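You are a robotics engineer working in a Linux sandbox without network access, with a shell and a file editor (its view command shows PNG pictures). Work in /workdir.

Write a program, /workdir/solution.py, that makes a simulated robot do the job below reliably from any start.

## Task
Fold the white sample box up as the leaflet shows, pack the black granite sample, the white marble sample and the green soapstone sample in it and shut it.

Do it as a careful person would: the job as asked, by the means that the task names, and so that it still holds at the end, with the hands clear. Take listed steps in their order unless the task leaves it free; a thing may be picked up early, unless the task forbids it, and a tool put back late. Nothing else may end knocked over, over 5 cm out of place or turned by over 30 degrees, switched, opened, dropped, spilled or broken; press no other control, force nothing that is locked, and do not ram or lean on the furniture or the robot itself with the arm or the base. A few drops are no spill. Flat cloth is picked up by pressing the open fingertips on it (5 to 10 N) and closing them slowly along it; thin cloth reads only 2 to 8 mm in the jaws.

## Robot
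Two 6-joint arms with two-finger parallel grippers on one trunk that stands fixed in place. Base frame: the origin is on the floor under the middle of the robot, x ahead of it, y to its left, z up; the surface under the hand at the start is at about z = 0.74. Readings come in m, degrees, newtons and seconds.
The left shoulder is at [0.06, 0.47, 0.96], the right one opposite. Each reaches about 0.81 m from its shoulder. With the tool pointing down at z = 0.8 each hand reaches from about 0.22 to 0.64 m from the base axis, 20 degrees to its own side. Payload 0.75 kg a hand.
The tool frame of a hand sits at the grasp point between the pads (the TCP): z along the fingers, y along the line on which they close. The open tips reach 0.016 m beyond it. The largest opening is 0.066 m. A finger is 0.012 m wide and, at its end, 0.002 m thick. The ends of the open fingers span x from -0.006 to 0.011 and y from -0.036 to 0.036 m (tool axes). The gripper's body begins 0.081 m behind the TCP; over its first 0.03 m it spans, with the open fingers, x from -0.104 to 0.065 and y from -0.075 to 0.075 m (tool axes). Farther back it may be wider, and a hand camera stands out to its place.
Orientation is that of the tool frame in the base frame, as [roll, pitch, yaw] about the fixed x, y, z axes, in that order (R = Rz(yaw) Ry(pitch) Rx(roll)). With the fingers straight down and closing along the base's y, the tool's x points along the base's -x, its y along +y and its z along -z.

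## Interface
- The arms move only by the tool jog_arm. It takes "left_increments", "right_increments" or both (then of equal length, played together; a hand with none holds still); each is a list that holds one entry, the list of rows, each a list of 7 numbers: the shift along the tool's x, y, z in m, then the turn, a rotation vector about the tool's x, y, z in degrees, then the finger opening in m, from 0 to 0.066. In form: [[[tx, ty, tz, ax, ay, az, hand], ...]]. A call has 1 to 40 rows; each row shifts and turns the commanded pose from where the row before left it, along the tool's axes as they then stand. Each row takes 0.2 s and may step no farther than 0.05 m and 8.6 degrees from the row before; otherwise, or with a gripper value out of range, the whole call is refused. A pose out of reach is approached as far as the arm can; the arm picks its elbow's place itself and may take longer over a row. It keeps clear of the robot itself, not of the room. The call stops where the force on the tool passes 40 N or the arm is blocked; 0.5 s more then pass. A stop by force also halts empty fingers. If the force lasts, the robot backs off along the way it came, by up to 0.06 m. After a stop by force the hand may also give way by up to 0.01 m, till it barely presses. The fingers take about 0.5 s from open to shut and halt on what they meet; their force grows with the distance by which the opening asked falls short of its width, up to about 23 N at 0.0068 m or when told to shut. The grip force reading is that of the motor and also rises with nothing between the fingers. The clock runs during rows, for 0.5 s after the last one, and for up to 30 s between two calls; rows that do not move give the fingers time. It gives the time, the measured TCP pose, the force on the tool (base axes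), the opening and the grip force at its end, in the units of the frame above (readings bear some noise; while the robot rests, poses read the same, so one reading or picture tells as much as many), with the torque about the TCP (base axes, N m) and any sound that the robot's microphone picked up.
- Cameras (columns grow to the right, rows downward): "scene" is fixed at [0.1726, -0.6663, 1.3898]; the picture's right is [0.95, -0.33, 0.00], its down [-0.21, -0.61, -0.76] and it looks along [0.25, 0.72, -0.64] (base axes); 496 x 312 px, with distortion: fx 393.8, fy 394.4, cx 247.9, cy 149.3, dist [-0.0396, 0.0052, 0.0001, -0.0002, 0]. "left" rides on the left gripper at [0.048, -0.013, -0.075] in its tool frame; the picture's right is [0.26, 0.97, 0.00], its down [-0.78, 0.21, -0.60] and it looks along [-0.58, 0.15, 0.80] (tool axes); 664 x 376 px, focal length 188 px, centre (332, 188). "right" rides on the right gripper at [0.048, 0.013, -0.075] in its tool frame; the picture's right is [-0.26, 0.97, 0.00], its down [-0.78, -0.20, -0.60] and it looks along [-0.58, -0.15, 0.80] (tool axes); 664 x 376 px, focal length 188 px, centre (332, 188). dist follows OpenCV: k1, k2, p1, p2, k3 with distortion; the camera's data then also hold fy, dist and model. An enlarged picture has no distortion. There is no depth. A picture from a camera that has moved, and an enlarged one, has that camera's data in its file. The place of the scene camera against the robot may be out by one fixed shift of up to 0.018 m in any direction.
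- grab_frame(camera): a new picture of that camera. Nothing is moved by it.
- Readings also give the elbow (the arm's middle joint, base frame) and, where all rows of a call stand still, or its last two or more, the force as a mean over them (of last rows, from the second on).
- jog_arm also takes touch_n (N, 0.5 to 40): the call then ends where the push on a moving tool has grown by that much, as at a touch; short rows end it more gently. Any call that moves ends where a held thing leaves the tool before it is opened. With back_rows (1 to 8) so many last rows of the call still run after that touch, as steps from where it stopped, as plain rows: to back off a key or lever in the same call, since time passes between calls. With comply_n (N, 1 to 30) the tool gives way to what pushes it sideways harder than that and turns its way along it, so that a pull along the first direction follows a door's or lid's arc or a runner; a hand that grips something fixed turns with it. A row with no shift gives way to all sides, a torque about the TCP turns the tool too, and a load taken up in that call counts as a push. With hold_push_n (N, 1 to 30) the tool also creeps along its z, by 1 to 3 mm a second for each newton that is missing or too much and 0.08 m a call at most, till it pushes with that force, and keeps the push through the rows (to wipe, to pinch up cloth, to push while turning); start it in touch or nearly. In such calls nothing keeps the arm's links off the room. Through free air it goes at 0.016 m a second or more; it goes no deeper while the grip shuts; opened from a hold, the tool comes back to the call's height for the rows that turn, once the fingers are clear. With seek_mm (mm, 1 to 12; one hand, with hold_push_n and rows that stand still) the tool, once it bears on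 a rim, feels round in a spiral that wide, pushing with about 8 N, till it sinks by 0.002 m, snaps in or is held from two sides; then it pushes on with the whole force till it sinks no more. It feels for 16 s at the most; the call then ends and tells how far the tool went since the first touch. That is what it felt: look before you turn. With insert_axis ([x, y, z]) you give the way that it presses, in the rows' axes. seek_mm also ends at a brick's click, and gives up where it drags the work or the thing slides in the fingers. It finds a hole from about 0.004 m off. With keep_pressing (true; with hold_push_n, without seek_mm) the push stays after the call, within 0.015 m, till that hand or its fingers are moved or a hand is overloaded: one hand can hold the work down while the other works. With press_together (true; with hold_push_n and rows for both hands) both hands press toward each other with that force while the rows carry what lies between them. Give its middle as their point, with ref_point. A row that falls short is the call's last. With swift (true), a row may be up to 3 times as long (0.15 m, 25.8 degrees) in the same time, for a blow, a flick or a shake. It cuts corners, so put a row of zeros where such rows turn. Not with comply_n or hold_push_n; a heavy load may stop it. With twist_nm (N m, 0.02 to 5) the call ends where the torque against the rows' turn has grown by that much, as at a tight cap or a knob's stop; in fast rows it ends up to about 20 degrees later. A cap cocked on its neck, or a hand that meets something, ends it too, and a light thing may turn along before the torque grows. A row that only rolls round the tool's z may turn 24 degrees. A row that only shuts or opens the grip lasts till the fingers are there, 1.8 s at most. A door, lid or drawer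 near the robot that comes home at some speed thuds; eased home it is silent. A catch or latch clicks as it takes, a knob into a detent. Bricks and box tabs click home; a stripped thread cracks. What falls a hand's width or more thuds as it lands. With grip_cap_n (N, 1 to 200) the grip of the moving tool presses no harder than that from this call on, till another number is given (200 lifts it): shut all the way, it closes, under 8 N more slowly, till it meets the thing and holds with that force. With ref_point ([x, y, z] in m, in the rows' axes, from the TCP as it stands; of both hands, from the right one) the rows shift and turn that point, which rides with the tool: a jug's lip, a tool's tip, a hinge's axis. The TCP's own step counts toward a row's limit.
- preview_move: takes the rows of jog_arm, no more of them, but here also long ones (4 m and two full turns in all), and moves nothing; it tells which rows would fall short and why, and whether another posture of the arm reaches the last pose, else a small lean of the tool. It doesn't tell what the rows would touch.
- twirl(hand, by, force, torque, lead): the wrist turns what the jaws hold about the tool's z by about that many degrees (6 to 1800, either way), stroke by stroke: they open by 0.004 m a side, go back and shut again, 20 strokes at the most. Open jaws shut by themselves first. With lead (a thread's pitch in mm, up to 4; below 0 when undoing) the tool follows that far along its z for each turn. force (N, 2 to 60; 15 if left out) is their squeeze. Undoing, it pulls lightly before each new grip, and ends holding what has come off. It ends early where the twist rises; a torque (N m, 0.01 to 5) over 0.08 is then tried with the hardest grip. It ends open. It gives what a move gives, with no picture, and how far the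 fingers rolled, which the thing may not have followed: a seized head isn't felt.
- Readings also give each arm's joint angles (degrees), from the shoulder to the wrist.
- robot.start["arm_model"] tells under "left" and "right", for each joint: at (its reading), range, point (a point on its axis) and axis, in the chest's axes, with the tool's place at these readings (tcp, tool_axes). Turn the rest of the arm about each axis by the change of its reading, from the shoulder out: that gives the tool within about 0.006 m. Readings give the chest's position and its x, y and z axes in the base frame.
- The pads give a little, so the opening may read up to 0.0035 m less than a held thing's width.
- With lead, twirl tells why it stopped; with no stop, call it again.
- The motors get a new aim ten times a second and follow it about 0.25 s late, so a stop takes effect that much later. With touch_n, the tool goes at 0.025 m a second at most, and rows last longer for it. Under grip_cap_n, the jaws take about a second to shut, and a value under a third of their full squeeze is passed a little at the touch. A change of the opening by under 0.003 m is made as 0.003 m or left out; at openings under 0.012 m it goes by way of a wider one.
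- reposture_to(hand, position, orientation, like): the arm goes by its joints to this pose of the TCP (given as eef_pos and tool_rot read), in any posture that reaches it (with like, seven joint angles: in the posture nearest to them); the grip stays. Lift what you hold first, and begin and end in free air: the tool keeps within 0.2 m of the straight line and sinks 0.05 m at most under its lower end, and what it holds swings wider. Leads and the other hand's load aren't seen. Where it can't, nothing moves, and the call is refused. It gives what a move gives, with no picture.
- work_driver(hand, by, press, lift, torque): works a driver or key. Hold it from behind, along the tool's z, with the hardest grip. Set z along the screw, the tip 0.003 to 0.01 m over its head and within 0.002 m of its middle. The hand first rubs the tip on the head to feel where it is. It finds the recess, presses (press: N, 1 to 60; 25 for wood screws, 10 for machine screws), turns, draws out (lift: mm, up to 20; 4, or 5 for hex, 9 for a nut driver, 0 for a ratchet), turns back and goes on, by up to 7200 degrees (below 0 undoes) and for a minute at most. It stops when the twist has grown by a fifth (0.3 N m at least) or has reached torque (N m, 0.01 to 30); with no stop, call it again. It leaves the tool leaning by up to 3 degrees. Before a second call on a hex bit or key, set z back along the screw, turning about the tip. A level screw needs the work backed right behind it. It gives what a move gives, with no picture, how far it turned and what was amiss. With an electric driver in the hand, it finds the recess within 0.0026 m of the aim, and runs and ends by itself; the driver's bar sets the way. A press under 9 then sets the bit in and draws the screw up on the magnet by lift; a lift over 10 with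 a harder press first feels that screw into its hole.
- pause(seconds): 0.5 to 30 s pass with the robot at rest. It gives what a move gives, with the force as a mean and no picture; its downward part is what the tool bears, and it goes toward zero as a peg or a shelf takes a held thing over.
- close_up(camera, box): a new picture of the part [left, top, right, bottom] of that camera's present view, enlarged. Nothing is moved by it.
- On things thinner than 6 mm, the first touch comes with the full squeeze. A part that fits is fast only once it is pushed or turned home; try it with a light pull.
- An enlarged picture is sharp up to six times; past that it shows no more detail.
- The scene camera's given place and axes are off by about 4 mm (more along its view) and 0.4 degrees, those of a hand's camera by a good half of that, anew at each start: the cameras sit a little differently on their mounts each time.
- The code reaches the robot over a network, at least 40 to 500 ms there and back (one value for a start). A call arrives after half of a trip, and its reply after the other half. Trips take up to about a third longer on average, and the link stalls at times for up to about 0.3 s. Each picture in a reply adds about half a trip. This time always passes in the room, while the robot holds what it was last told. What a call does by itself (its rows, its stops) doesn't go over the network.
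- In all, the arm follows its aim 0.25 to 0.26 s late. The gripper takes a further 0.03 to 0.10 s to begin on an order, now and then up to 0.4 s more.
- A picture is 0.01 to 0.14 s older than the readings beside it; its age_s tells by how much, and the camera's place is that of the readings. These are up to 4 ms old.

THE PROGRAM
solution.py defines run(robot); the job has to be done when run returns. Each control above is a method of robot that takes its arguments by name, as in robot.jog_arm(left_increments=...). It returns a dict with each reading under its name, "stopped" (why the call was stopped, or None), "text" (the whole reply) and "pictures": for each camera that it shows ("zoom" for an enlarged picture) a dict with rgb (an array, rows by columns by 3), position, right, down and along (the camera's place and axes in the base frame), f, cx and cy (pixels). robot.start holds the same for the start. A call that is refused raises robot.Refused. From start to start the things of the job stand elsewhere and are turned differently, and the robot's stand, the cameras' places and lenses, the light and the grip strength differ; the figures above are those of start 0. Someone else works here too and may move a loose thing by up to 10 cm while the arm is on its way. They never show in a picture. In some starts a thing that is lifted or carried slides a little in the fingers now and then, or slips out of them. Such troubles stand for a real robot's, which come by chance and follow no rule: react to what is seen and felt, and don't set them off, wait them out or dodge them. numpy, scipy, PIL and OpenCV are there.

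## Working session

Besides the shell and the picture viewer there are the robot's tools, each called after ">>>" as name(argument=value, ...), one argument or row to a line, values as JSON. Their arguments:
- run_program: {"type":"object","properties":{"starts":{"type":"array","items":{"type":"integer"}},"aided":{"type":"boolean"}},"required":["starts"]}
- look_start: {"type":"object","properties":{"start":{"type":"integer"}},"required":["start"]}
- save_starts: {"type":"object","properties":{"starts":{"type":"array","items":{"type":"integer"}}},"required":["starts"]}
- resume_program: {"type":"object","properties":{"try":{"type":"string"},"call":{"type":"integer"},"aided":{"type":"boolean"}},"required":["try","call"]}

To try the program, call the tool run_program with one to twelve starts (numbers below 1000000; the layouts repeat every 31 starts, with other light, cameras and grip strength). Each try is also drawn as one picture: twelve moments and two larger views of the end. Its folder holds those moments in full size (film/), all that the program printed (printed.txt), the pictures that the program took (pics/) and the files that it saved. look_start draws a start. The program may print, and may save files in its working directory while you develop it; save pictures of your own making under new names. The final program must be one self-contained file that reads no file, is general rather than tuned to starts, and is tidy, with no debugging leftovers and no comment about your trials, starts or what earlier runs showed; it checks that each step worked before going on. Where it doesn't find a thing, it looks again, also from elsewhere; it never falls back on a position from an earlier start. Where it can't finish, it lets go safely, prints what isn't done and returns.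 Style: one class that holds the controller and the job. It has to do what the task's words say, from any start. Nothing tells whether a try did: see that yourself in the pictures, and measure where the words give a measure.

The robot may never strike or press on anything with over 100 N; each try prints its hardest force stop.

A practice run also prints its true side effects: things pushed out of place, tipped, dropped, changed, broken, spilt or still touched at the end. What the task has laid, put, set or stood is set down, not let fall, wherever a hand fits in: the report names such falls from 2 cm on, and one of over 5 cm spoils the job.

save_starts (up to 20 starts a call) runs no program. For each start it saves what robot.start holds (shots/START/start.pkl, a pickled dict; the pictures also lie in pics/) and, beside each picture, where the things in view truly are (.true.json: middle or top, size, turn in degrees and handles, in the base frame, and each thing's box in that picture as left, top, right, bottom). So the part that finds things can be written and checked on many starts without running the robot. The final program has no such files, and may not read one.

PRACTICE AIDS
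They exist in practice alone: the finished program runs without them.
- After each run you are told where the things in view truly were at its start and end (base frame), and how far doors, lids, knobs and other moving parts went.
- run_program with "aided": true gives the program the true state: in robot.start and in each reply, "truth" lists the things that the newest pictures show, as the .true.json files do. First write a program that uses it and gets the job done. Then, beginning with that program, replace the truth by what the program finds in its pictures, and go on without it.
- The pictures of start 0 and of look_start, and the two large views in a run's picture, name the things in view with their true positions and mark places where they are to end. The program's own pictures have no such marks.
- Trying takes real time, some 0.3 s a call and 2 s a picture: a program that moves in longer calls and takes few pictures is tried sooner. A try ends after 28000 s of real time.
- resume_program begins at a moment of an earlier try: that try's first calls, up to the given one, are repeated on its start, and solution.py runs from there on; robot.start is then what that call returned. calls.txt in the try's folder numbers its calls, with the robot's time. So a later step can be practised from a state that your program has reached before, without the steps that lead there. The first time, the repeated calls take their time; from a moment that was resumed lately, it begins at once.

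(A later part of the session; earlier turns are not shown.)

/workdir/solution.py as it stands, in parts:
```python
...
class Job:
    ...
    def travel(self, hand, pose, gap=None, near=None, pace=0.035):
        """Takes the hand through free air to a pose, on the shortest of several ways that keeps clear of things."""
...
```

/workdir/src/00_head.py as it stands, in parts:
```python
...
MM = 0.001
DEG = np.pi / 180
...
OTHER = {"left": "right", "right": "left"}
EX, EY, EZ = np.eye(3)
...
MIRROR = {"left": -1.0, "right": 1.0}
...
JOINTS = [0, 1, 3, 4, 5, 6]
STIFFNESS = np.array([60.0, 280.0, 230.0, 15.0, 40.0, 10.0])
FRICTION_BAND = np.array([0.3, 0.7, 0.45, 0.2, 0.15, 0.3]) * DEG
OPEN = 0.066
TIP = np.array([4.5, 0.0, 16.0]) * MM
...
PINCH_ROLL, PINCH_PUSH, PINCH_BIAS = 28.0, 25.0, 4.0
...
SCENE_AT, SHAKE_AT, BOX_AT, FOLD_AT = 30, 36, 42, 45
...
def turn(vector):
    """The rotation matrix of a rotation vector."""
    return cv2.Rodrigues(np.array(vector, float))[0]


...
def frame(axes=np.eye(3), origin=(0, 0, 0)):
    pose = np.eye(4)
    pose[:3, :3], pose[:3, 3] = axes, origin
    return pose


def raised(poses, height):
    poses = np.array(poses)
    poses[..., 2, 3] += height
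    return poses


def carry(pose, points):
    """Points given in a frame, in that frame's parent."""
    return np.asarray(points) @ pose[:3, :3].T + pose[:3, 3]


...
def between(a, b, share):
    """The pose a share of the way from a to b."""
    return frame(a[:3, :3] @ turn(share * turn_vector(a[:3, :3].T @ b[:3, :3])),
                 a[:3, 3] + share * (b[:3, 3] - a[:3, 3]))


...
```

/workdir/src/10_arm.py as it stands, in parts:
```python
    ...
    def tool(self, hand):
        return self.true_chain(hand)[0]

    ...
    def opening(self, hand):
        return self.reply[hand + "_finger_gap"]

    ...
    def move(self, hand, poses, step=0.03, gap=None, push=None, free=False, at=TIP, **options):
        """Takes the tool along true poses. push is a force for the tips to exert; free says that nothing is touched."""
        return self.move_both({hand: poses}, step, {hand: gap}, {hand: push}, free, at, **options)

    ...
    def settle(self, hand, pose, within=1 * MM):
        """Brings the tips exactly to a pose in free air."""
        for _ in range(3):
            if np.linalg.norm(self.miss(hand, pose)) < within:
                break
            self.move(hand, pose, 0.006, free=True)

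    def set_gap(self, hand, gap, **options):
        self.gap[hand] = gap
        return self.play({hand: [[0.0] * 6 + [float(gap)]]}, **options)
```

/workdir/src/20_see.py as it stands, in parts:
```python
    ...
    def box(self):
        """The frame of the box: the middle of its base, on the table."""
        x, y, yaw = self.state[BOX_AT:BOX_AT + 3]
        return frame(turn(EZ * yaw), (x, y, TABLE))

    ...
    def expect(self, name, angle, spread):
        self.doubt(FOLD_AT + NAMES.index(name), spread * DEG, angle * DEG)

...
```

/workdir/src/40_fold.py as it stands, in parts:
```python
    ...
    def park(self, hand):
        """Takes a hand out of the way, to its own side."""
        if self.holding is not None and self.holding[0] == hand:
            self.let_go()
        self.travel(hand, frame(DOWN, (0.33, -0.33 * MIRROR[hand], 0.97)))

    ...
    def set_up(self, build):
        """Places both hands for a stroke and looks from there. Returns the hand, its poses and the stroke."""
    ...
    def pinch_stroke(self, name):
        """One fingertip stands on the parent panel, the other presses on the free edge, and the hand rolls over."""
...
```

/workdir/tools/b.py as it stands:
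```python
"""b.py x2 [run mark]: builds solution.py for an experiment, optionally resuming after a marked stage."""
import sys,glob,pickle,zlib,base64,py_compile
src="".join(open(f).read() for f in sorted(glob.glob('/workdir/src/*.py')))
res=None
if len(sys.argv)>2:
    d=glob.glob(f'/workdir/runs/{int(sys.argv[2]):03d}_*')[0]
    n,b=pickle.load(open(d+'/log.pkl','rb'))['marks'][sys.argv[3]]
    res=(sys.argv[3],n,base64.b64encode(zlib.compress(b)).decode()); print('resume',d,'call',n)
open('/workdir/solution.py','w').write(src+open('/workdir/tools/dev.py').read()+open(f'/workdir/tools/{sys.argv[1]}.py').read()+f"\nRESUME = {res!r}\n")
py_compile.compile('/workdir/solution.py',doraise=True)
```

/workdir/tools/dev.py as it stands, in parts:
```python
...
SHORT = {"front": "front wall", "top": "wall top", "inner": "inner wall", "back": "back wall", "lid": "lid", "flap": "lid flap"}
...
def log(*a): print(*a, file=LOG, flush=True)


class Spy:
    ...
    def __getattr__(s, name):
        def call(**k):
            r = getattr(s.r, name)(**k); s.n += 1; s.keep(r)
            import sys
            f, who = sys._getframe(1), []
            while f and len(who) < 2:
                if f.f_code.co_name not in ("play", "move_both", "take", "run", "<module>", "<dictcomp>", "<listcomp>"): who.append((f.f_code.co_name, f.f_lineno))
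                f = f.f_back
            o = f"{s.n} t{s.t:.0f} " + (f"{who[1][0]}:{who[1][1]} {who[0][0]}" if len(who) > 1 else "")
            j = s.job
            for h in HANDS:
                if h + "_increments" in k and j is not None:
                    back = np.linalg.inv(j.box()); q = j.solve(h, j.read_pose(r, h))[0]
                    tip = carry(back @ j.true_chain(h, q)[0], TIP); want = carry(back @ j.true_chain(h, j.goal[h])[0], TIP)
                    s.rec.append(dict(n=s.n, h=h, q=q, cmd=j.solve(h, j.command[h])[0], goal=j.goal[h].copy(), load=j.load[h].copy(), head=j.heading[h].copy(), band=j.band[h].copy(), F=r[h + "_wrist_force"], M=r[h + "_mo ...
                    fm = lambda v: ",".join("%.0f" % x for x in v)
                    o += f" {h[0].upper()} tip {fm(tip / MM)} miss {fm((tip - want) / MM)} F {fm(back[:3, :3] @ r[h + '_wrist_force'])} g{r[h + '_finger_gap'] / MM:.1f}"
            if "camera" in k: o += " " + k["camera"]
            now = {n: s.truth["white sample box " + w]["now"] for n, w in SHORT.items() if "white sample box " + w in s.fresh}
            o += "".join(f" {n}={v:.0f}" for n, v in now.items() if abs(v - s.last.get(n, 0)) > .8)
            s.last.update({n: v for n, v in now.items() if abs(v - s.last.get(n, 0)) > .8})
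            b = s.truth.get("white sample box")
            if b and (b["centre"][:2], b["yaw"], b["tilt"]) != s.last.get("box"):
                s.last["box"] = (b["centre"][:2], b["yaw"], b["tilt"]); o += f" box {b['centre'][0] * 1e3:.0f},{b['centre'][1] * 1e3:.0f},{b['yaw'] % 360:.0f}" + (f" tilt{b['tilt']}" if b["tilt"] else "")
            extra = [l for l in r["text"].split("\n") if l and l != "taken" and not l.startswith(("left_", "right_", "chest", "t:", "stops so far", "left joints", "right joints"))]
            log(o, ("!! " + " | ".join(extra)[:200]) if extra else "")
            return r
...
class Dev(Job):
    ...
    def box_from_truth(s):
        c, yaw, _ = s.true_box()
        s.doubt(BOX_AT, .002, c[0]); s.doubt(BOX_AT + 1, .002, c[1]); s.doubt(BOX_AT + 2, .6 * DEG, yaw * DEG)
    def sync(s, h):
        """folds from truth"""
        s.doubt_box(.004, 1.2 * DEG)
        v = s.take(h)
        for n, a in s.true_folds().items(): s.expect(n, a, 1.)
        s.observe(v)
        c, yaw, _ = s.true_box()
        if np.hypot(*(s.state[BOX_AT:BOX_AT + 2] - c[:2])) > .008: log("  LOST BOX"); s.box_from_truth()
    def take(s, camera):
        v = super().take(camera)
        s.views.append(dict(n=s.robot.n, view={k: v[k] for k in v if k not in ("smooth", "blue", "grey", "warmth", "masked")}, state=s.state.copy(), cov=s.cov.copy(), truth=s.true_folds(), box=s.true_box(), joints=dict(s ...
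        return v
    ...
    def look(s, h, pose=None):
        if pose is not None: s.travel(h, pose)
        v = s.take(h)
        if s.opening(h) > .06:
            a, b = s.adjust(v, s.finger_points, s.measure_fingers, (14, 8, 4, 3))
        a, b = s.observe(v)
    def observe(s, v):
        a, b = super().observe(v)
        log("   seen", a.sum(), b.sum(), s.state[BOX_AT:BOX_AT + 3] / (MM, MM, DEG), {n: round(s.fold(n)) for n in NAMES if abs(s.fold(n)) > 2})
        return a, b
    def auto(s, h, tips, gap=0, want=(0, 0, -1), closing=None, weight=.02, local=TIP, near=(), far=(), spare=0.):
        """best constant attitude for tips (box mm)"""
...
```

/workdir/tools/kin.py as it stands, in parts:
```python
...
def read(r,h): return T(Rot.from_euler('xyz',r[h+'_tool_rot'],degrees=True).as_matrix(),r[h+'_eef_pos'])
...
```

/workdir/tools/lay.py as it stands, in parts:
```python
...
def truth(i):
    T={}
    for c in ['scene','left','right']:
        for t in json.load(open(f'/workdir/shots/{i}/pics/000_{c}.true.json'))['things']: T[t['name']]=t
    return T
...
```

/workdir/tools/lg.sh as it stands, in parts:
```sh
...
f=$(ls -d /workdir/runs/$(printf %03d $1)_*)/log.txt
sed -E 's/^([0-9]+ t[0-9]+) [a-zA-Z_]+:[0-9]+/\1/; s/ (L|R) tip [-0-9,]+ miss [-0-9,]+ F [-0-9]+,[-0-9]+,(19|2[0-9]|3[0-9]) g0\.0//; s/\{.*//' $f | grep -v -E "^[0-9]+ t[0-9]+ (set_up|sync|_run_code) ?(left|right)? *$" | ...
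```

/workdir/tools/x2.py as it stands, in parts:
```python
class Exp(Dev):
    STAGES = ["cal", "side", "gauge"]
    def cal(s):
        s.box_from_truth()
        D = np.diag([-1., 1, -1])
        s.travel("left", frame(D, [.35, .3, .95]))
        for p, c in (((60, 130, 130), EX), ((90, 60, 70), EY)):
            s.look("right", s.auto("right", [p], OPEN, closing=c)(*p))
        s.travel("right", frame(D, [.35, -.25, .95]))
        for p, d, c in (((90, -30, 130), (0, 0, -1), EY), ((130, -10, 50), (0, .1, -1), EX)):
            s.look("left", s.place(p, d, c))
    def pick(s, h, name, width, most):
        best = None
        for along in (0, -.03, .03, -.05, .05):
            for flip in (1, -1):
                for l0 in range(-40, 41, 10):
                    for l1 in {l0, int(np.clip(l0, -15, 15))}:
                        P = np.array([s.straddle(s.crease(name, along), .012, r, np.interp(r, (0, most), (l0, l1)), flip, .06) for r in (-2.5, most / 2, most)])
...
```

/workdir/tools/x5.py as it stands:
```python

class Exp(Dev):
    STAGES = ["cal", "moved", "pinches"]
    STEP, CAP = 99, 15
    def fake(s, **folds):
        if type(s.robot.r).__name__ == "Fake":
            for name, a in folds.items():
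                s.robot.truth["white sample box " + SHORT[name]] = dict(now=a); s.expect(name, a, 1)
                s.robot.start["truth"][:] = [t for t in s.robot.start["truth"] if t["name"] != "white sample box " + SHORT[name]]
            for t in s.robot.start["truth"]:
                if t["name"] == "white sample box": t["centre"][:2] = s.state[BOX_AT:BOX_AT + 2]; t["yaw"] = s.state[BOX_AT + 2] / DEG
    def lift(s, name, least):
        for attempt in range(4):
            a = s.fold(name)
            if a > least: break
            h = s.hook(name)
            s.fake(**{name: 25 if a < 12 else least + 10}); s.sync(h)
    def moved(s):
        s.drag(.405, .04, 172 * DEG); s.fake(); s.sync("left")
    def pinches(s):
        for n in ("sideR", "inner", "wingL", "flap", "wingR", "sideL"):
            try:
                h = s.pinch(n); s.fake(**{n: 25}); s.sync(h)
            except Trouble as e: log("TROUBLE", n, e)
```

```bash
cd /workdir && python3 - <<'EOF'
p='src/00_head.py'; s=open(p).read()
s=s.replace("STIFFNESS = np.array([60.0, 280.0, 230.0, 15.0, 40.0, 10.0])","STIFFNESS = np.array([72.0, 280.0, 230.0, 52.0, 52.0, 22.0])")
open(p,'w').write(s)
p='tools/dev.py'; s=open(p).read()
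s=s.replace("    def observe(s, v):",'''    def cal(s):
        s.box_from_truth()
        for h in ("right", "left"):
            s.park(OTHER[h]); m = -MIRROR[h]
            for p, c in (((-.03, -.10 * m, .13), EX), ((-.06, -.04 * m, .07), EY)):
                p = carry(np.linalg.inv(s.box()), s.box()[:3, 3] + p) / MM
                s.look(h, s.auto(h, [p], OPEN, closing=c)(*p))
    def fake(s, **folds):
        if type(s.robot.r).__name__ == "Fake":
            for name, a in folds.items():
                s.robot.truth["white sample box " + SHORT[name]] = dict(now=a); s.expect(name, a, 1)
                s.robot.start["truth"][:] = [t for t in s.robot.start["truth"] if t["name"] != "white sample box " + SHORT[name]]
            for t in s.robot.start["truth"]:
                if t["name"] == "white sample box": t["centre"][:2] = s.state[BOX_AT:BOX_AT + 2]; t["yaw"] = s.state[BOX_AT + 2] / DEG
    def observe(s, v):''')
s=s.replace('o += "".join(f" {n}={v:.0f}"','o += "".join(f" {n}={v:.1f}"')
open(p,'w').write(s)
open('tools/x6.py','w').write('''

class Exp(Dev):
    STAGES = ["cal", "mu", "pinches"]
    STEP = 99
    def mu(s):
        h = "left"; s.park("right")
        P = s.auto(h, [(0, 0, 3)], OPEN, closing=EX)
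        s.travel(h, P(0, 0, 15), OPEN); s.observe(s.take(h))
        s.move(h, [P(0, 0, 5), P(0, 0, 3)], .005, push=[0 * EZ, -20 * EZ])
        log("   M", np.array(s.reply[h + "_moment"]) * 10)
        for cap in (5, 7, 9, 12):
            s.set_gap(h, .04, grip_cap_n=cap); log("   cap", cap, s.reply[h + "_grip_force"])
            if s.opening(h) < .05: break
        s.move(h, [P(0, 0, 3), P(0, 0, 30)], .01, gap=OPEN, grip_cap_n=200)
    def pinches(s):
        for n in ("wingR", "flap", "inner", "sideR"):
            for cap in (15, 19, 23):
                try:
                    h, ok = s.try_pinch(n, cap); s.fake(); s.sync(h)
                    if ok: break
                except Trouble as e: log("TROUBLE", n, e); break
    def try_pinch(self, name, cap):
        log("==", name, cap)
        hand, poses, stroke = self.set_up(lambda: self.pinch_stroke(name))
        out = stroke["out"]
        sense, axis = np.sign(poses[0, :3, 1] @ out), np.cross(out, EZ)
        pivot, trim, force = carry(poses[1], TIP - EY * sense * OPEN / 2), 0.0, 24.
        def press(path, share, pushes=None, **options):
            axes = turn(axis * trim)
            done = self.move(hand, frame(axes, pivot - axes @ pivot) @ path, 0.004, at=TIP - EY * sense * (share - 0.5) * OPEN,
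                      push=-force * EZ - PINCH_BIAS * out if pushes is None else pushes, **options)
            share = 0.5 - self.reply[hand + "_moment"] @ axis / (OPEN * max(self.force(hand)[2] - 2, 10))
            log("     roll %.1f share %.2f grip %.1f" % (np.arcsin(sense * self.tool(hand)[2, 1]) / DEG, share, self.reply[hand + "_grip_force"]))
            return share if done else None
        self.move(hand, raised(poses[1], 5 * MM), 0.01, free=True)
        self.settle(hand, raised(poses[1], 5 * MM), 1.5 * MM)
        share = press(poses[[1, 1, 1]], 0.65, np.outer([0.3, 0.7, 1], -force * EZ))
        if share and share > .9:
            trim -= .6 * DEG; press(poses[[1]], .65)
        self.set_gap(hand, OPEN - 16 * MM, grip_cap_n=cap)
        ok, gap, last = False, self.opening(hand), poses[1]
        for k in (2, 2.7, 3, 3.3, 3.6, 4, 5, 6):
            last = between(poses[int(k)], poses[int(k) + 1], k % 1)
            if press(last[None], 0.95) is None or self.reply[hand + "_grip_force"] < 5: break
        else: ok = True
        self.move(hand, [last, last, raised(last, .03)], 0.01, gap=OPEN, push=[-8 * EZ, 0 * EZ, 0 * EZ], grip_cap_n=200)
        return hand, ok or k > 4
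''')
EOF
python3 tools/b.py x6 && for n in 29 13 15; do python3 tools/fake.py $n && grep -E "choose|TROUB|auto" /tmp/log.txt | uniq | cut -c1-150; done
```

```text
MARK cal 11
MARK mu 18
MARK pinches 117
  auto right room 16 z [-4.5 -6.2 -6.4] y [ 8.9 -3.1 -3.2]
  auto right room 18 z [-3.3 -3.4 -8.8] y [ 1.2 -9.4  3.2]
  auto left room 22 z [-0.   1.7 -9.8] y [10.  0. -0.]
  auto left room 66 z [  0.   0. -10.] y [ -0. -10.   0.]
  auto left room 35 z [  0.   0. -10.] y [10.  0.  0.]
  choose right (12, 0, 1, 0) room 21.4 False False
  choose right (0, 0, -1, 0) room 20.4 False False
  choose left (0, 0, 1, 0) room 21.4 False False
  choose left (0, 0, -1, 0) room 21.4 False False
MARK cal 11
MARK mu 18
MARK pinches 118
  auto right room 18 z [ 0.8 -6.5 -7.5] y [-10.   -0.5  -0.6]
  auto right room 30 z [-0.4 -3.8 -9.2] y [ 0.2 -9.3  3.8]
  auto left room 59 z [-2.2  1.  -9.7] y [-9.7 -0.2  2.2]
  auto left room 62 z [  0.   0. -10.] y [ -0. -10.   0.]
  auto left room 35 z [  0.   0. -10.] y [10. -0.  0.]
  choose right (-8, 0, 1, 0) room 12.5 False False
  choose right (0, 0, -1, 0) room 21.4 False False
  choose left (0, 0, 1, 0) room 21.4 False False
  choose left (0, 0, -1, 0) room 21.4 False False
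MARK cal 11
MARK mu 18
MARK pinches 117
  auto right room 32 z [-4.4 -5.5 -7.1] y [-9.   2.7  3.5]
  auto right room 18 z [-2.4 -3.  -9.2] y [ 0.7 -9.5  2.9]
  auto left room 20 z [  0.   0. -10.] y [10.  0.  0.]
  auto left room 89 z [  0.   0. -10.] y [  0. -10.   0.]
  auto left room 35 z [  0.   0. -10.] y [10.  0.  0.]
  choose right (12, 0, 1, 0) room 21.4 False False
  choose right (0, 0, -1, 0) room 20.0 False False
  choose left (0, 0, 1, 0) room 21.4 False False
  choose left (0, 0, -1, 0) room 21.4 False False
```

>>> run_program(
  starts=[29,13,15],
  aided=true,
)

```text
start 29: the program ran to its end; ended at 177 s after 90 calls; force stops 0; side effects: none; picture: runs/028_start29/film.png
truly, at the start (base frame, m): white sample box middle [0.468, 0.083, 0.741], turned 179.0 degrees; black granite sample middle [0.573, 0.327, 0.749], turned -72.0 degrees; white sample box inside top [0.468, 0.081, 0.743], turned 179.0 degrees; white marble sample middle [0.449, 0.303, 0.749], turned -132.0 degrees; green soapstone sample middle [0.413, -0.293, 0.749], turned -92.0 degrees; white sample box right back ear middle [0.332, -0.008, 0.741], turned to 0.0 degrees (shut 90.0, open 0.0); white sample box right lid wing middle [0.341, -0.101, 0.741], turned to 0.0 degrees (shut 90.0, open 0.0); white sample box back wall middle [0.466, -0.011, 0.741], turned to -0.0 degrees (shut 90.0, open 0.0); white sample box lid middle [0.464, -0.1, 0.741], turned to -0.0 degrees (shut 90.0, open 0.0); white sample box right side middle [0.334, 0.085, 0.741], turned to 0.0 degrees (shut 90.0, open 0.0); white sample box lid flap middle [0.463, -0.185, 0.741], turned to 0.0 degrees (shut 90.0, open 0.0); white sample box inner wall middle [0.471, 0.228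, 0.741], turned to 0.0 degrees (shut 90.0, open 0.0); white sample box wall top middle [0.47, 0.203, 0.741], turned to -0.0 degrees (shut 90.0, open 0.0); white sample box front wall middle [0.47, 0.177, 0.741], turned to -0.0 degrees (shut 90.0, open 0.0); white sample box right front ear middle [0.336, 0.182, 0.741], turned to -0.0 degrees (shut 90.0, open 0.0); white sample box left lid wing middle [0.588, -0.106, 0.741], turned to 0.0 degrees (shut 90.0, open 0.0)
truly, at the end (base frame, m): white sample box middle [0.479, 0.088, 0.742], turned 179.0 degrees; black granite sample middle [0.573, 0.327, 0.749], turned -72.0 degrees; white sample box inside top [0.479, 0.086, 0.743], turned 179.0 degrees; green soapstone sample middle [0.413, -0.293, 0.749], turned -92.0 degrees; white sample box right side middle [0.345, 0.089, 0.746], turned to 12.0 degrees (shut 90.0, open 0.0); white sample box lid flap middle [0.476, -0.179, 0.747], turned to 16.5 degrees (shut 90.0, open 0.0); white sample box lid middle [0.477, -0.096, 0.742], turned to -0.0 degrees (shut 90.0, open 0.0); white sample box right back ear middle [0.345, -0.005, 0.746], turned to 0.0 degrees (shut 90.0, open 0.0); white sample box right front ear middle [0.346, 0.186, 0.746], turned to 0.0 degrees (shut 90.0, open 0.0); white sample box right lid wing middle [0.354, -0.097, 0.746], turned to 14.6 degrees (shut 90.0, open 0.0); white sample box left lid wing middle [0.601, -0.1, 0.742], turned to 0.2 degrees (shut 90.0, open 0.0); white sample box back wall middle [0.478, -0.007, 0.742], turned to 0.0 degrees (shut 90.0, open 0.0); white sample box front wall middle [0.48, 0.182, 0.742], turned to 0.0 degrees (shut 90.0, open 0.0); white sample box left back ear middle [0.612, -0.007, 0.742],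 turned to 0.0 degrees (shut 90.0, open 0.0); leaflet middle [0.802, 0.046, 0.873], turned -91.0 degrees
truly, parts that move: white sample box right back ear turns from 90 (shut) to 0 (open) degrees: 0 at the start, 0 to 0 on the way, 0 at the end; white sample box right lid wing turns from 90 (shut) to 0 (open) degrees: 0 at the start, 0 to 39.2 on the way, 14.6 at the end; white sample box back wall turns from 90 (shut) to 0 (open) degrees: -0 at the start, -0.1 to -0 on the way, 0 at the end; white sample box lid turns from 90 (shut) to 0 (open) degrees: -0 at the start, -0 to -0 on the way, -0 at the end; white sample box right side turns from 90 (shut) to 0 (open) degrees: 0 at the start, 0 to 33.9 on the way, 12 at the end; white sample box lid flap turns from 90 (shut) to 0 (open) degrees: 0 at the start, 0 to 41.5 on the way, 16.5 at the end; white sample box inner wall turns from 90 (shut) to 0 (open) degrees: 0 at the start, 0 to 17.6 on the way, 2.3 at the end; white sample box wall top turns from 90 (shut) to 0 (open) degrees: -0 at the start, -0 to 15.1 on the way, 0.6 at the end
MARK cal 11
MARK mu 21
MARK pinches 90

start 13: the program ran to its end; ended at 144 s after 93 calls; force stops 1, the hardest at 43 N; side effects: sample box lid is still touched; picture: runs/028_start13/film.png
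truly, at the start (base frame, m): white sample box middle [0.452, 0.067, 0.741], turned 159.0 degrees; black granite sample middle [0.349, 0.349, 0.749], turned 32.0 degrees; white sample box inside top [0.451, 0.065, 0.743], turned 159.0 degrees; white marble sample middle [0.495, 0.314, 0.749], turned -8.0 degrees; green soapstone sample middle [0.514, -0.283, 0.749], turned 102.0 degrees; white sample box right front ear middle [0.361, 0.205, 0.741], turned to -0.0 degrees (shut 90.0, open 0.0); white sample box inner wall middle [0.503, 0.203, 0.741], turned to 0.0 degrees (shut 90.0, open 0.0); white sample box wall top middle [0.495, 0.179, 0.741], turned to -0.0 degrees (shut 90.0, open 0.0); white sample box front wall middle [0.485, 0.155, 0.741], turned to -0.0 degrees (shut 90.0, open 0.0); white sample box right side middle [0.327, 0.114, 0.741], turned to 0.0 degrees (shut 90.0, open 0.0); white sample box right lid wing middle [0.27, -0.063, 0.741], turned to 0.0 degrees (shut 90.0, open 0.0); white sample box right back ear middle [0.294, 0.027, 0.741], turned to 0.0 degrees (shut 90.0, open 0.0); white sample box lid middle [0.387, -0.105, 0.741], turned to -0.0 degrees (shut 90.0, open 0.0); white sample box back wall middle [0.419, -0.021, 0.741], turned to -0.0 degrees (shut 90.0, open 0.0); white sample box lid flap middle [0.357, -0.184, 0.741], turned to 0.0 degrees (shut 90.0, open 0.0); white sample box left front ear middle [0.612, 0.11, 0.741], turned to -0.0 degrees (shut 90.0, open 0.0)
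truly, at the end (base frame, m): white sample box middle [0.468, 0.07, 0.742], turned 159.0 degrees; black granite sample middle [0.349, 0.349, 0.749], turned 32.0 degrees; white sample box inside top [0.467, 0.069, 0.743], turned 159.0 degrees; white marble sample middle [0.495, 0.314, 0.749], turned -8.0 degrees; green soapstone sample middle [0.514, -0.283, 0.749], turned 102.0 degrees; white sample box lid flap middle [0.372, -0.18, 0.744], turned to 7.8 degrees (shut 90.0, open 0.0); white sample box right side middle [0.343, 0.118, 0.744], turned to 6.3 degrees (shut 90.0, open 0.0); white sample box lid middle [0.402, -0.101, 0.742], turned to -0.1 degrees (shut 90.0, open 0.0); white sample box right back ear middle [0.309, 0.031, 0.744], turned to 0.0 degrees (shut 90.0, open 0.0); white sample box right front ear middle [0.378, 0.209, 0.744], turned to 0.1 degrees (shut 90.0, open 0.0); white sample box right lid wing middle [0.286, -0.059, 0.746], turned to 16.4 degrees (shut 90.0, open 0.0); white sample box left lid wing middle [0.517, -0.148, 0.742], turned to 0.2 degrees (shut 90.0, open 0.0); white sample box back wall middle [0.434, -0.018, 0.742], turned to 0.0 degrees (shut 90.0, open 0.0); white sample box front wall middle [0.502, 0.158, 0.742], turned to 0.1 degrees (shut 90.0, open 0.0); white sample box wall top middle [0.511, 0.182, 0.742], turned to 0.4 degrees (shut 90.0, open 0.0); white sample box inner wall middle [0.52, 0.206, 0.742], turned to 0.8 degrees (shut 90.0, open 0.0)
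truly, parts that move: white sample box right front ear turns from 90 (shut) to 0 (open) degrees: -0 at the start, -0 to 0.1 on the way, 0.1 at the end; white sample box inner wall turns from 90 (shut) to 0 (open) degrees: 0 at the start, 0 to 16.7 on the way, 0.8 at the end; white sample box wall top turns from 90 (shut) to 0 (open) degrees: -0 at the start, -0 to 15.4 on the way, 0.4 at the end; white sample box front wall turns from 90 (shut) to 0 (open) degrees: -0 at the start, -0.1 to 0.1 on the way, 0.1 at the end; white sample box right side turns from 90 (shut) to 0 (open) degrees: 0 at the start, 0 to 23.1 on the way, 6.3 at the end; white sample box right lid wing turns from 90 (shut) to 0 (open) degrees: 0 at the start, 0 to 41 on the way, 16.4 at the end; white sample box right back ear turns from 90 (shut) to 0 (open) degrees: 0 at the start, 0 to 0 on the way, 0 at the end; white sample box lid turns from 90 (shut) to 0 (open) degrees: -0 at the start, -0.1 to 0.1 on the way, -0.1 at the end
MARK cal 11
MARK mu 21
MARK pinches 93

start 15: the program ran to its end; ended at 162 s after 90 calls; force stops 1, the hardest at 44 N; side effects: none; picture: runs/028_start15/film.png
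truly, at the start (base frame, m): white sample box middle [0.426, 0.088, 0.741], turned -168.0 degrees; black granite sample middle [0.504, 0.406, 0.749], turned -175.0 degrees; white sample box inside top [0.426, 0.087, 0.743], turned -168.0 degrees; white marble sample middle [0.539, 0.273, 0.749], turned 96.0 degrees; green soapstone sample middle [0.402, -0.325, 0.749], turned -14.0 degrees; white sample box right back ear middle [0.314, -0.031, 0.741], turned to 0.0 degrees (shut 90.0, open 0.0); white sample box inner wall middle [0.396, 0.231, 0.741], turned to 0.0 degrees (shut 90.0, open 0.0); white sample box wall top middle [0.401, 0.206, 0.741], turned to -0.0 degrees (shut 90.0, open 0.0); white sample box right lid wing middle [0.343, -0.119, 0.741], turned to 0.0 degrees (shut 90.0, open 0.0); white sample box front wall middle [0.407, 0.181, 0.741], turned to -0.0 degrees (shut 90.0, open 0.0); white sample box right front ear middle [0.275, 0.155, 0.741], turned to -0.0 degrees (shut 90.0, open 0.0); white sample box right side middle [0.295, 0.061, 0.741], turned to 0.0 degrees (shut 90.0, open 0.0); white sample box back wall middle [0.445, -0.004, 0.741], turned to -0.0 degrees (shut 90.0, open 0.0); white sample box lid middle [0.464, -0.091, 0.741], turned to -0.0 degrees (shut 90.0, open 0.0); white sample box left front ear middle [0.537, 0.211, 0.741], turned to -0.0 degrees (shut 90.0, open 0.0); white sample box lid flap middle [0.481, -0.174, 0.741], turned to 0.0 degrees (shut 90.0, open 0.0)
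truly, at the end (base frame, m): white sample box middle [0.433, 0.085, 0.742], turned -167.0 degrees; black granite sample middle [0.504, 0.406, 0.749], turned -175.0 degrees; white sample box inside top [0.433, 0.083, 0.743], turned -167.0 degrees; white marble sample middle [0.542, 0.275, 0.749], turned 97.0 degrees; green soapstone sample middle [0.402, -0.325, 0.749], turned -14.0 degrees; white sample box right side middle [0.303, 0.054, 0.746], turned to 11.7 degrees (shut 90.0, open 0.0); white sample box lid flap middle [0.495, -0.175, 0.746], turned to 15.3 degrees (shut 90.0, open 0.0); white sample box lid middle [0.476, -0.093, 0.741], turned to -0.0 degrees (shut 90.0, open 0.0); white sample box right back ear middle [0.325, -0.037, 0.746], turned to 0.0 degrees (shut 90.0, open 0.0); white sample box right front ear middle [0.28, 0.148, 0.746], turned to 0.0 degrees (shut 90.0, open 0.0); white sample box right lid wing middle [0.356, -0.125, 0.746], turned to 15.0 degrees (shut 90.0, open 0.0); white sample box left lid wing middle [0.597, -0.067, 0.742], turned to 0.1 degrees (shut 90.0, open 0.0); white sample box back wall middle [0.455, -0.007, 0.742], turned to 0.0 degrees (shut 90.0, open 0.0); white sample box front wall middle [0.411, 0.177, 0.742], turned to 0.0 degrees (shut 90.0, open 0.0); white sample box wall top middle [0.405, 0.202, 0.742], turned to 0.5 degrees (shut 90.0, open 0.0); white sample box inner wall middle [0.399, 0.227, 0.742], turned to 1.9 degrees (shut 90.0, open 0.0)
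truly, parts that move: white sample box right back ear turns from 90 (shut) to 0 (open) degrees: 0 at the start, 0 to 0 on the way, 0 at the end; white sample box inner wall turns from 90 (shut) to 0 (open) degrees: 0 at the start, 0 to 17.2 on the way, 1.9 at the end; white sample box wall top turns from 90 (shut) to 0 (open) degrees: -0 at the start, -0 to 15 on the way, 0.5 at the end; white sample box right lid wing turns from 90 (shut) to 0 (open) degrees: 0 at the start, 0 to 40.1 on the way, 15 at the end; white sample box front wall turns from 90 (shut) to 0 (open) degrees: -0 at the start, -0.1 to -0 on the way, 0 at the end; white sample box right front ear turns from 90 (shut) to 0 (open) degrees: -0 at the start, -0 to -0 on the way, 0 at the end; white sample box right side turns from 90 (shut) to 0 (open) degrees: 0 at the start, 0 to 33.7 on the way, 11.7 at the end; white sample box back wall turns from 90 (shut) to 0 (open) degrees: -0 at the start, -0 to -0 on the way, 0 at the end
MARK cal 11
MARK mu 21
MARK pinches 90
```

```bash
cd /workdir; for s in 29 13; do echo "#### $s"; sed -E 's/^([0-9]+ t[0-9]+) [a-zA-Z_]+:[0-9]+/\1/; s/\{.*//; s/ tip [-0-9,]+//' runs/028_start$s/log.txt | grep -v -E "travel|seen|auto|choose|^[0-9]+ t[0-9]+ +(left|right|set_up|sync|look|mu)? ?(left|right)? *$" | awk '/^     roll/{printf " |%s",$0;next}{printf "\n%s",$0}' | sed 's/  */ /g' | grep -E "roll|==|cap|set_gap| M " | cut -c1-150; done
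```

```text
#### 29
 M [-2.4 -2.5 -0.4]
16 t41 set_gap L miss 0,-1,0 F 4,-6,20 g64.1 
 cap 5 4.1
17 t42 set_gap L miss 0,-1,0 F 5,-5,21 g64.1 
 cap 7 4.3
18 t44 set_gap L miss 0,-1,0 F 7,-6,21 g64.1 
 cap 9 8.9
19 t45 set_gap L miss 0,-1,0 F 7,-7,21 g60.5 
 cap 12 8.2
== wingR 15
26 t59 move R miss 1,1,1 F 6,10,28 g65.5 | roll -2.2 share 1.02 grip 0.1
27 t60 move R miss 0,1,1 F -1,-4,22 g66.1 | roll -2.7 share -0.33 grip 0.1
28 t66 set_gap R miss 2,1,0 F 6,3,22 g57.4 box 467,82,179 
29 t67 move R miss 4,1,0 F 13,9,28 g57.4 wingR=6.0 | roll 0.9 share 0.98 grip 12.9
30 t69 move R miss 4,1,1 F 14,10,29 g56.8 wingR=12.1 | roll 4.9 share 1.01 grip 13.7
31 t70 move R miss 4,1,0 F 14,10,28 g56.6 wingR=14.3 | roll 6.3 share 1.01 grip 13.3
32 t71 move R miss 4,0,0 F 11,7,29 g56.6 wingR=17.2 | roll 8.2 share 0.83 grip 14.3
33 t72 move R miss 4,1,1 F 14,10,28 g56.3 wingR=19.8 | roll 9.9 share 0.93 grip 13.8
34 t73 move R miss 4,1,0 F 15,12,29 g56.0 wingR=22.9 | roll 11.8 share 0.92 grip 12.7
35 t75 move R miss 4,0,-0 F 16,12,30 g54.9 wingR=30.9 | roll 16.8 share 0.85 grip 12.2
36 t76 move R miss 3,-0,-0 F 16,12,31 g53.5 wingR=39.2 box 468,83,179 | roll 22.2 share 0.78 grip 8.2
== flap 15
43 t89 move R miss 1,-0,-0 F 6,5,27 g65.8 | roll -2.3 share 0.60 grip 1.2
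44 t95 set_gap R miss 1,-1,-0 F 8,5,25 g61.0 box 474,85,179 
45 t96 move R miss 0,1,-1 F 11,15,28 g60.8 flap=6.3 box 474,86,179 | roll 1.2 share 1.12 grip 14.2
46 t98 move R miss 1,1,-1 F 10,15,26 g60.5 flap=12.4 | roll 4.8 share 1.16 grip 13.2
47 t99 move R miss 0,1,-0 F 11,15,27 g60.2 flap=15.2 | roll 6.6 share 1.16 grip 14.3
48 t100 move R miss 0,1,-0 F 12,16,27 g59.9 flap=17.6 | roll 8.0 share 1.11 grip 13.8
49 t101 move R miss 0,0,-0 F 11,15,26 g59.6 flap=20.0 | roll 9.5 share 1.12 grip 13.3
50 t103 move R miss -0,1,-1 F 9,15,26 g59.4 flap=23.2 | roll 11.4 share 1.09 grip 13.2
51 t105 move R miss -0,-0,-0 F 12,17,27 g58.0 flap=32.8 | roll 17.1 share 0.98 grip 13.5
52 t107 move R miss -0,-1,-0 F 12,17,28 g56.3 flap=41.5 box 474,87,179 | roll 22.3 share 0.87 grip 12.6
== inner 15
61 t123 move L miss 0,-0,1 F 1,-0,26 g65.5 | roll -2.6 share -0.02 grip 0.0
62 t129 set_gap L miss 0,-1,1 F 3,-3,28 g60.5 box 475,92,179 
63 t131 move L miss 0,-4,1 F 8,-12,30 g60.2 top=2.6 inner=2.3 | roll 1.0 share 1.07 grip 14.3
64 t132 move L miss 0,-3,1 F 12,-14,29 g59.9 top=5.2 inner=4.8 | roll 4.9 share 1.07 grip 13.3
65 t133 move L miss 0,-4,0 F 11,-12,28 g59.6 top=6.1 | roll 6.1 share 1.06 grip 13.0
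66 t134 move L miss -0,-4,1 F 12,-14,29 g59.6 top=7.4 inner=6.9 | roll 8.1 share 1.07 grip 13.2
67 t136 move L miss -0,-4,1 F 11,-13,28 g59.4 top=8.4 inner=8.1 | roll 9.8 share 1.07 grip 14.4
68 t137 move L miss -0,-4,1 F 11,-14,28 g59.4 top=9.5 inner=9.2 | roll 11.5 share 1.07 grip 13.2
69 t139 move L miss -0,-4,1 F 12,-15,30 g58.5 top=13.0 inner=13.0 box 476,92,179 | roll 17.1 share 1.05 grip 13.9
70 t141 move L miss -0,-4,0 F 11,-14,32 g58.0 top=15.1 inner=17.6 | roll 22.1 share 0.97 grip 13.5
== sideR 15
78 t154 move L miss 1,-2,1 F 1,-4,25 g65.8 | roll -2.5 share 0.85 grip 0.1
79 t160 set_gap L miss -0,-2,1 F 2,-3,26 g60.8 box 476,89,179 
80 t162 move L miss 2,-1,0 F 11,-6,25 g60.5 sideR=4.6 | roll 0.6 share 1.14 grip 12.3
81 t163 move L miss 2,-1,1 F 12,-8,28 g60.2 sideR=9.9 | roll 4.5 share 1.06 grip 13.5
82 t164 move L miss 1,-1,1 F 14,-9,26 g60.2 sideR=12.2 | roll 6.2 share 1.13 grip 13.8
83 t165 move L miss 1,-1,0 F 13,-10,27 g59.9 sideR=14.0 | roll 7.5 share 1.11 grip 13.0
84 t167 move L miss 1,-0,1 F 15,-11,31 g59.6 sideR=16.8 | roll 9.6 share 1.05 grip 14.5
85 t168 move L miss 1,-1,1 F 16,-10,29 g59.4 sideR=19.2 | roll 11.3 share 1.08 grip 13.8
86 t170 move L miss 1,-0,1 F 15,-10,29 g58.8 sideR=26.5 | roll 16.7 share 0.98 grip 13.7
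87 t172 move L miss 1,-0,1 F 18,-12,30 g57.7 sideR=33.9 box 477,89,179 | roll 22.3 share 0.94 grip 12.7
#### 13
 M [-2.1 -7.2 -0.1]
16 t38 set_gap L miss 0,-1,-0 F -7,1,22 g63.4 
 cap 5 3.6
17 t39 set_gap L miss -0,-1,-0 F 9,-5,21 g61.1 
 cap 7 5.2
18 t40 set_gap L miss -1,-1,-0 F 4,-2,21 g58.7 box 451,67,159 
 cap 9 7.7
19 t41 set_gap L miss -0,-1,-0 F 2,-2,21 g58.7 
 cap 12 9.9
== wingR 15
27 t55 move R miss 0,2,0 F 0,-4,30 g66.0 | roll -2.5 share 0.42 grip 0.0
28 t61 set_gap R miss -0,2,0 F 0,2,28 g60.4 box 452,66,159 
29 t62 move R miss 2,2,0 F 6,7,26 g60.1 wingR=6.5 | roll 1.1 share 1.02 grip 15.5
30 t64 move R miss 1,2,0 F 5,11,26 g59.7 wingR=12.4 | roll 4.7 share 1.03 grip 14.7
31 t64 move R miss 1,2,0 F 7,11,26 g59.4 wingR=15.2 | roll 6.4 share 1.02 grip 13.7
32 t65 move R miss 1,2,0 F 6,12,28 g59.1 wingR=18.0 | roll 8.1 share 0.98 grip 13.5
33 t66 move R miss 1,2,0 F 7,11,27 g58.7 wingR=20.5 | roll 9.6 share 0.98 grip 12.4
34 t67 move R miss 1,2,0 F 7,12,26 g58.4 wingR=23.9 | roll 11.7 share 0.95 grip 15.5
35 t69 move R miss 1,2,0 F 8,13,29 g57.1 wingR=33.4 | roll 17.4 share 0.83 grip 15.2
36 t71 move R miss 1,2,0 F 8,15,29 g54.8 wingR=41.0 | roll 22.5 share 0.75 grip 12.8
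== flap 15
45 t83 move R miss 0,2,0 F 3,11,28 g65.0 | roll -2.4 share 0.99 grip 0.1
46 t84 move R miss 0,1,1 F -4,-2,15 g66.0 box 455,68,159 | roll -3.4 share -0.29 grip 0.3
47 t86 set_gap R miss 1,4,1 F 0,6,16 g52.1 box 454,66,159 
48 t87 move R miss 1,5,0 F 4,17,30 g51.8 flap=5.8 box 455,66,159 | roll 0.9 share 0.98 grip 7.9
49 t88 move R miss 1,4,0 F 4,18,29 g51.5 flap=11.0 box 456,67,159 | roll 4.5 share 0.98 grip 6.8
50 t89 move R miss 0,4,0 F 5,18,30 g51.5 flap=13.3 | roll 6.2 share 0.98 grip 5.7
51 t90 move R miss 0,4,-0 F 4,17,28 g51.2 flap=15.1 | roll 7.4 share 1.00 grip 6.1
52 t91 move R miss 0,3,-0 F 5,18,30 g51.2 flap=17.8 box 456,68,159 | roll 9.3 share 0.98 grip 5.8
53 t92 move R miss 0,2,-1 F 4,18,28 g50.8 flap=20.7 box 457,68,159 | roll 11.4 share 0.99 grip 5.0
54 t93 move R miss 0,2,-1 F 4,20,28 g50.2 flap=28.2 box 457,69,159 | roll 16.6 share 0.92 grip 3.2
== inner 15
62 t102 move L miss 0,-2,-1 F -2,-1,27 g65.3 | roll -2.3 share 1.05 grip 0.1
63 t103 move L miss 0,-2,-0 F 0,-4,27 g65.3 | roll -2.6 share 0.25 grip 0.1
64 t108 set_gap L miss 0,-3,-0 F 6,-5,28 g58.7 box 461,77,159 
65 t110 move L miss 0,-5,-0 F 4,-7,26 g58.4 top=2.7 inner=2.3 | roll 0.8 share 0.96 grip 15.3
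66 t111 move L miss 0,-5,-0 F 12,-8,26 g58.4 top=4.9 inner=4.5 | roll 4.2 share 0.91 grip 15.4
67 t112 move L miss 0,-5,-0 F 12,-9,26 g58.1 top=6.1 inner=5.6 | roll 5.9 share 0.94 grip 14.3
68 t113 move L miss 0,-5,-0 F 13,-9,26 g58.1 top=7.1 inner=6.6 | roll 7.5 share 0.95 grip 14.8
69 t114 move L miss 0,-5,-0 F 12,-9,26 g57.8 top=8.1 inner=7.6 | roll 9.0 share 0.93 grip 14.0
70 t114 move L miss 0,-5,-0 F 12,-9,26 g57.8 top=9.4 inner=8.9 | roll 11.2 share 0.93 grip 13.5
71 t116 move L miss 0,-5,-0 F 14,-9,27 g57.1 top=12.9 inner=12.9 | roll 17.0 share 0.86 grip 15.6
72 t117 move L miss 0,-6,-0 F 12,-10,28 g56.4 top=15.4 inner=16.7 | roll 21.8 share 0.88 grip 12.9
== sideR 15
80 t129 move L miss 2,-1,0 F 0,1,26 g65.3 | roll -2.4 share 0.97 grip 0.1
81 t130 move L miss 2,-1,1 F -3,6,16 g66.0 box 462,74,159 | roll -2.9 share -0.24 grip 0.1
82 t133 set_gap L miss 3,-1,1 F 4,2,17 g54.1 box 459,76,159 
83 t134 move L miss 5,-1,0 F 16,-4,28 g53.8 sideR=4.8 | roll 0.9 share 1.00 grip 13.2
84 t135 move L miss 5,-1,0 F 17,-5,27 g53.8 sideR=9.4 | roll 4.7 share 0.99 grip 11.5
85 t136 move L miss 5,-1,0 F 16,-5,28 g53.5 sideR=11.2 | roll 6.2 share 0.98 grip 11.5
86 t137 move L miss 5,-1,0 F 17,-5,28 g53.5 sideR=13.2 | roll 7.8 share 1.02 grip 10.7
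87 t137 move L miss 5,-1,-0 F 18,-5,29 g53.5 sideR=15.2 box 460,76,159 | roll 9.4 share 1.01 grip 11.1
88 t138 move L miss 4,-1,-0 F 18,-6,30 g53.1 sideR=17.7 box 460,75,159 | roll 11.5 share 0.98 grip 10.5
89 t139 move L miss 3,-0,-1 F 19,-6,28 g52.1 sideR=23.1 box 461,74,159 | roll 16.6 share 0.95 grip 7.2
90 t141 move L miss -0,-0,-2 F 16,-6,26 g47.5 sideR=6.3 box 463,73,159 | roll 21.3 share 0.84 grip 0.0
```

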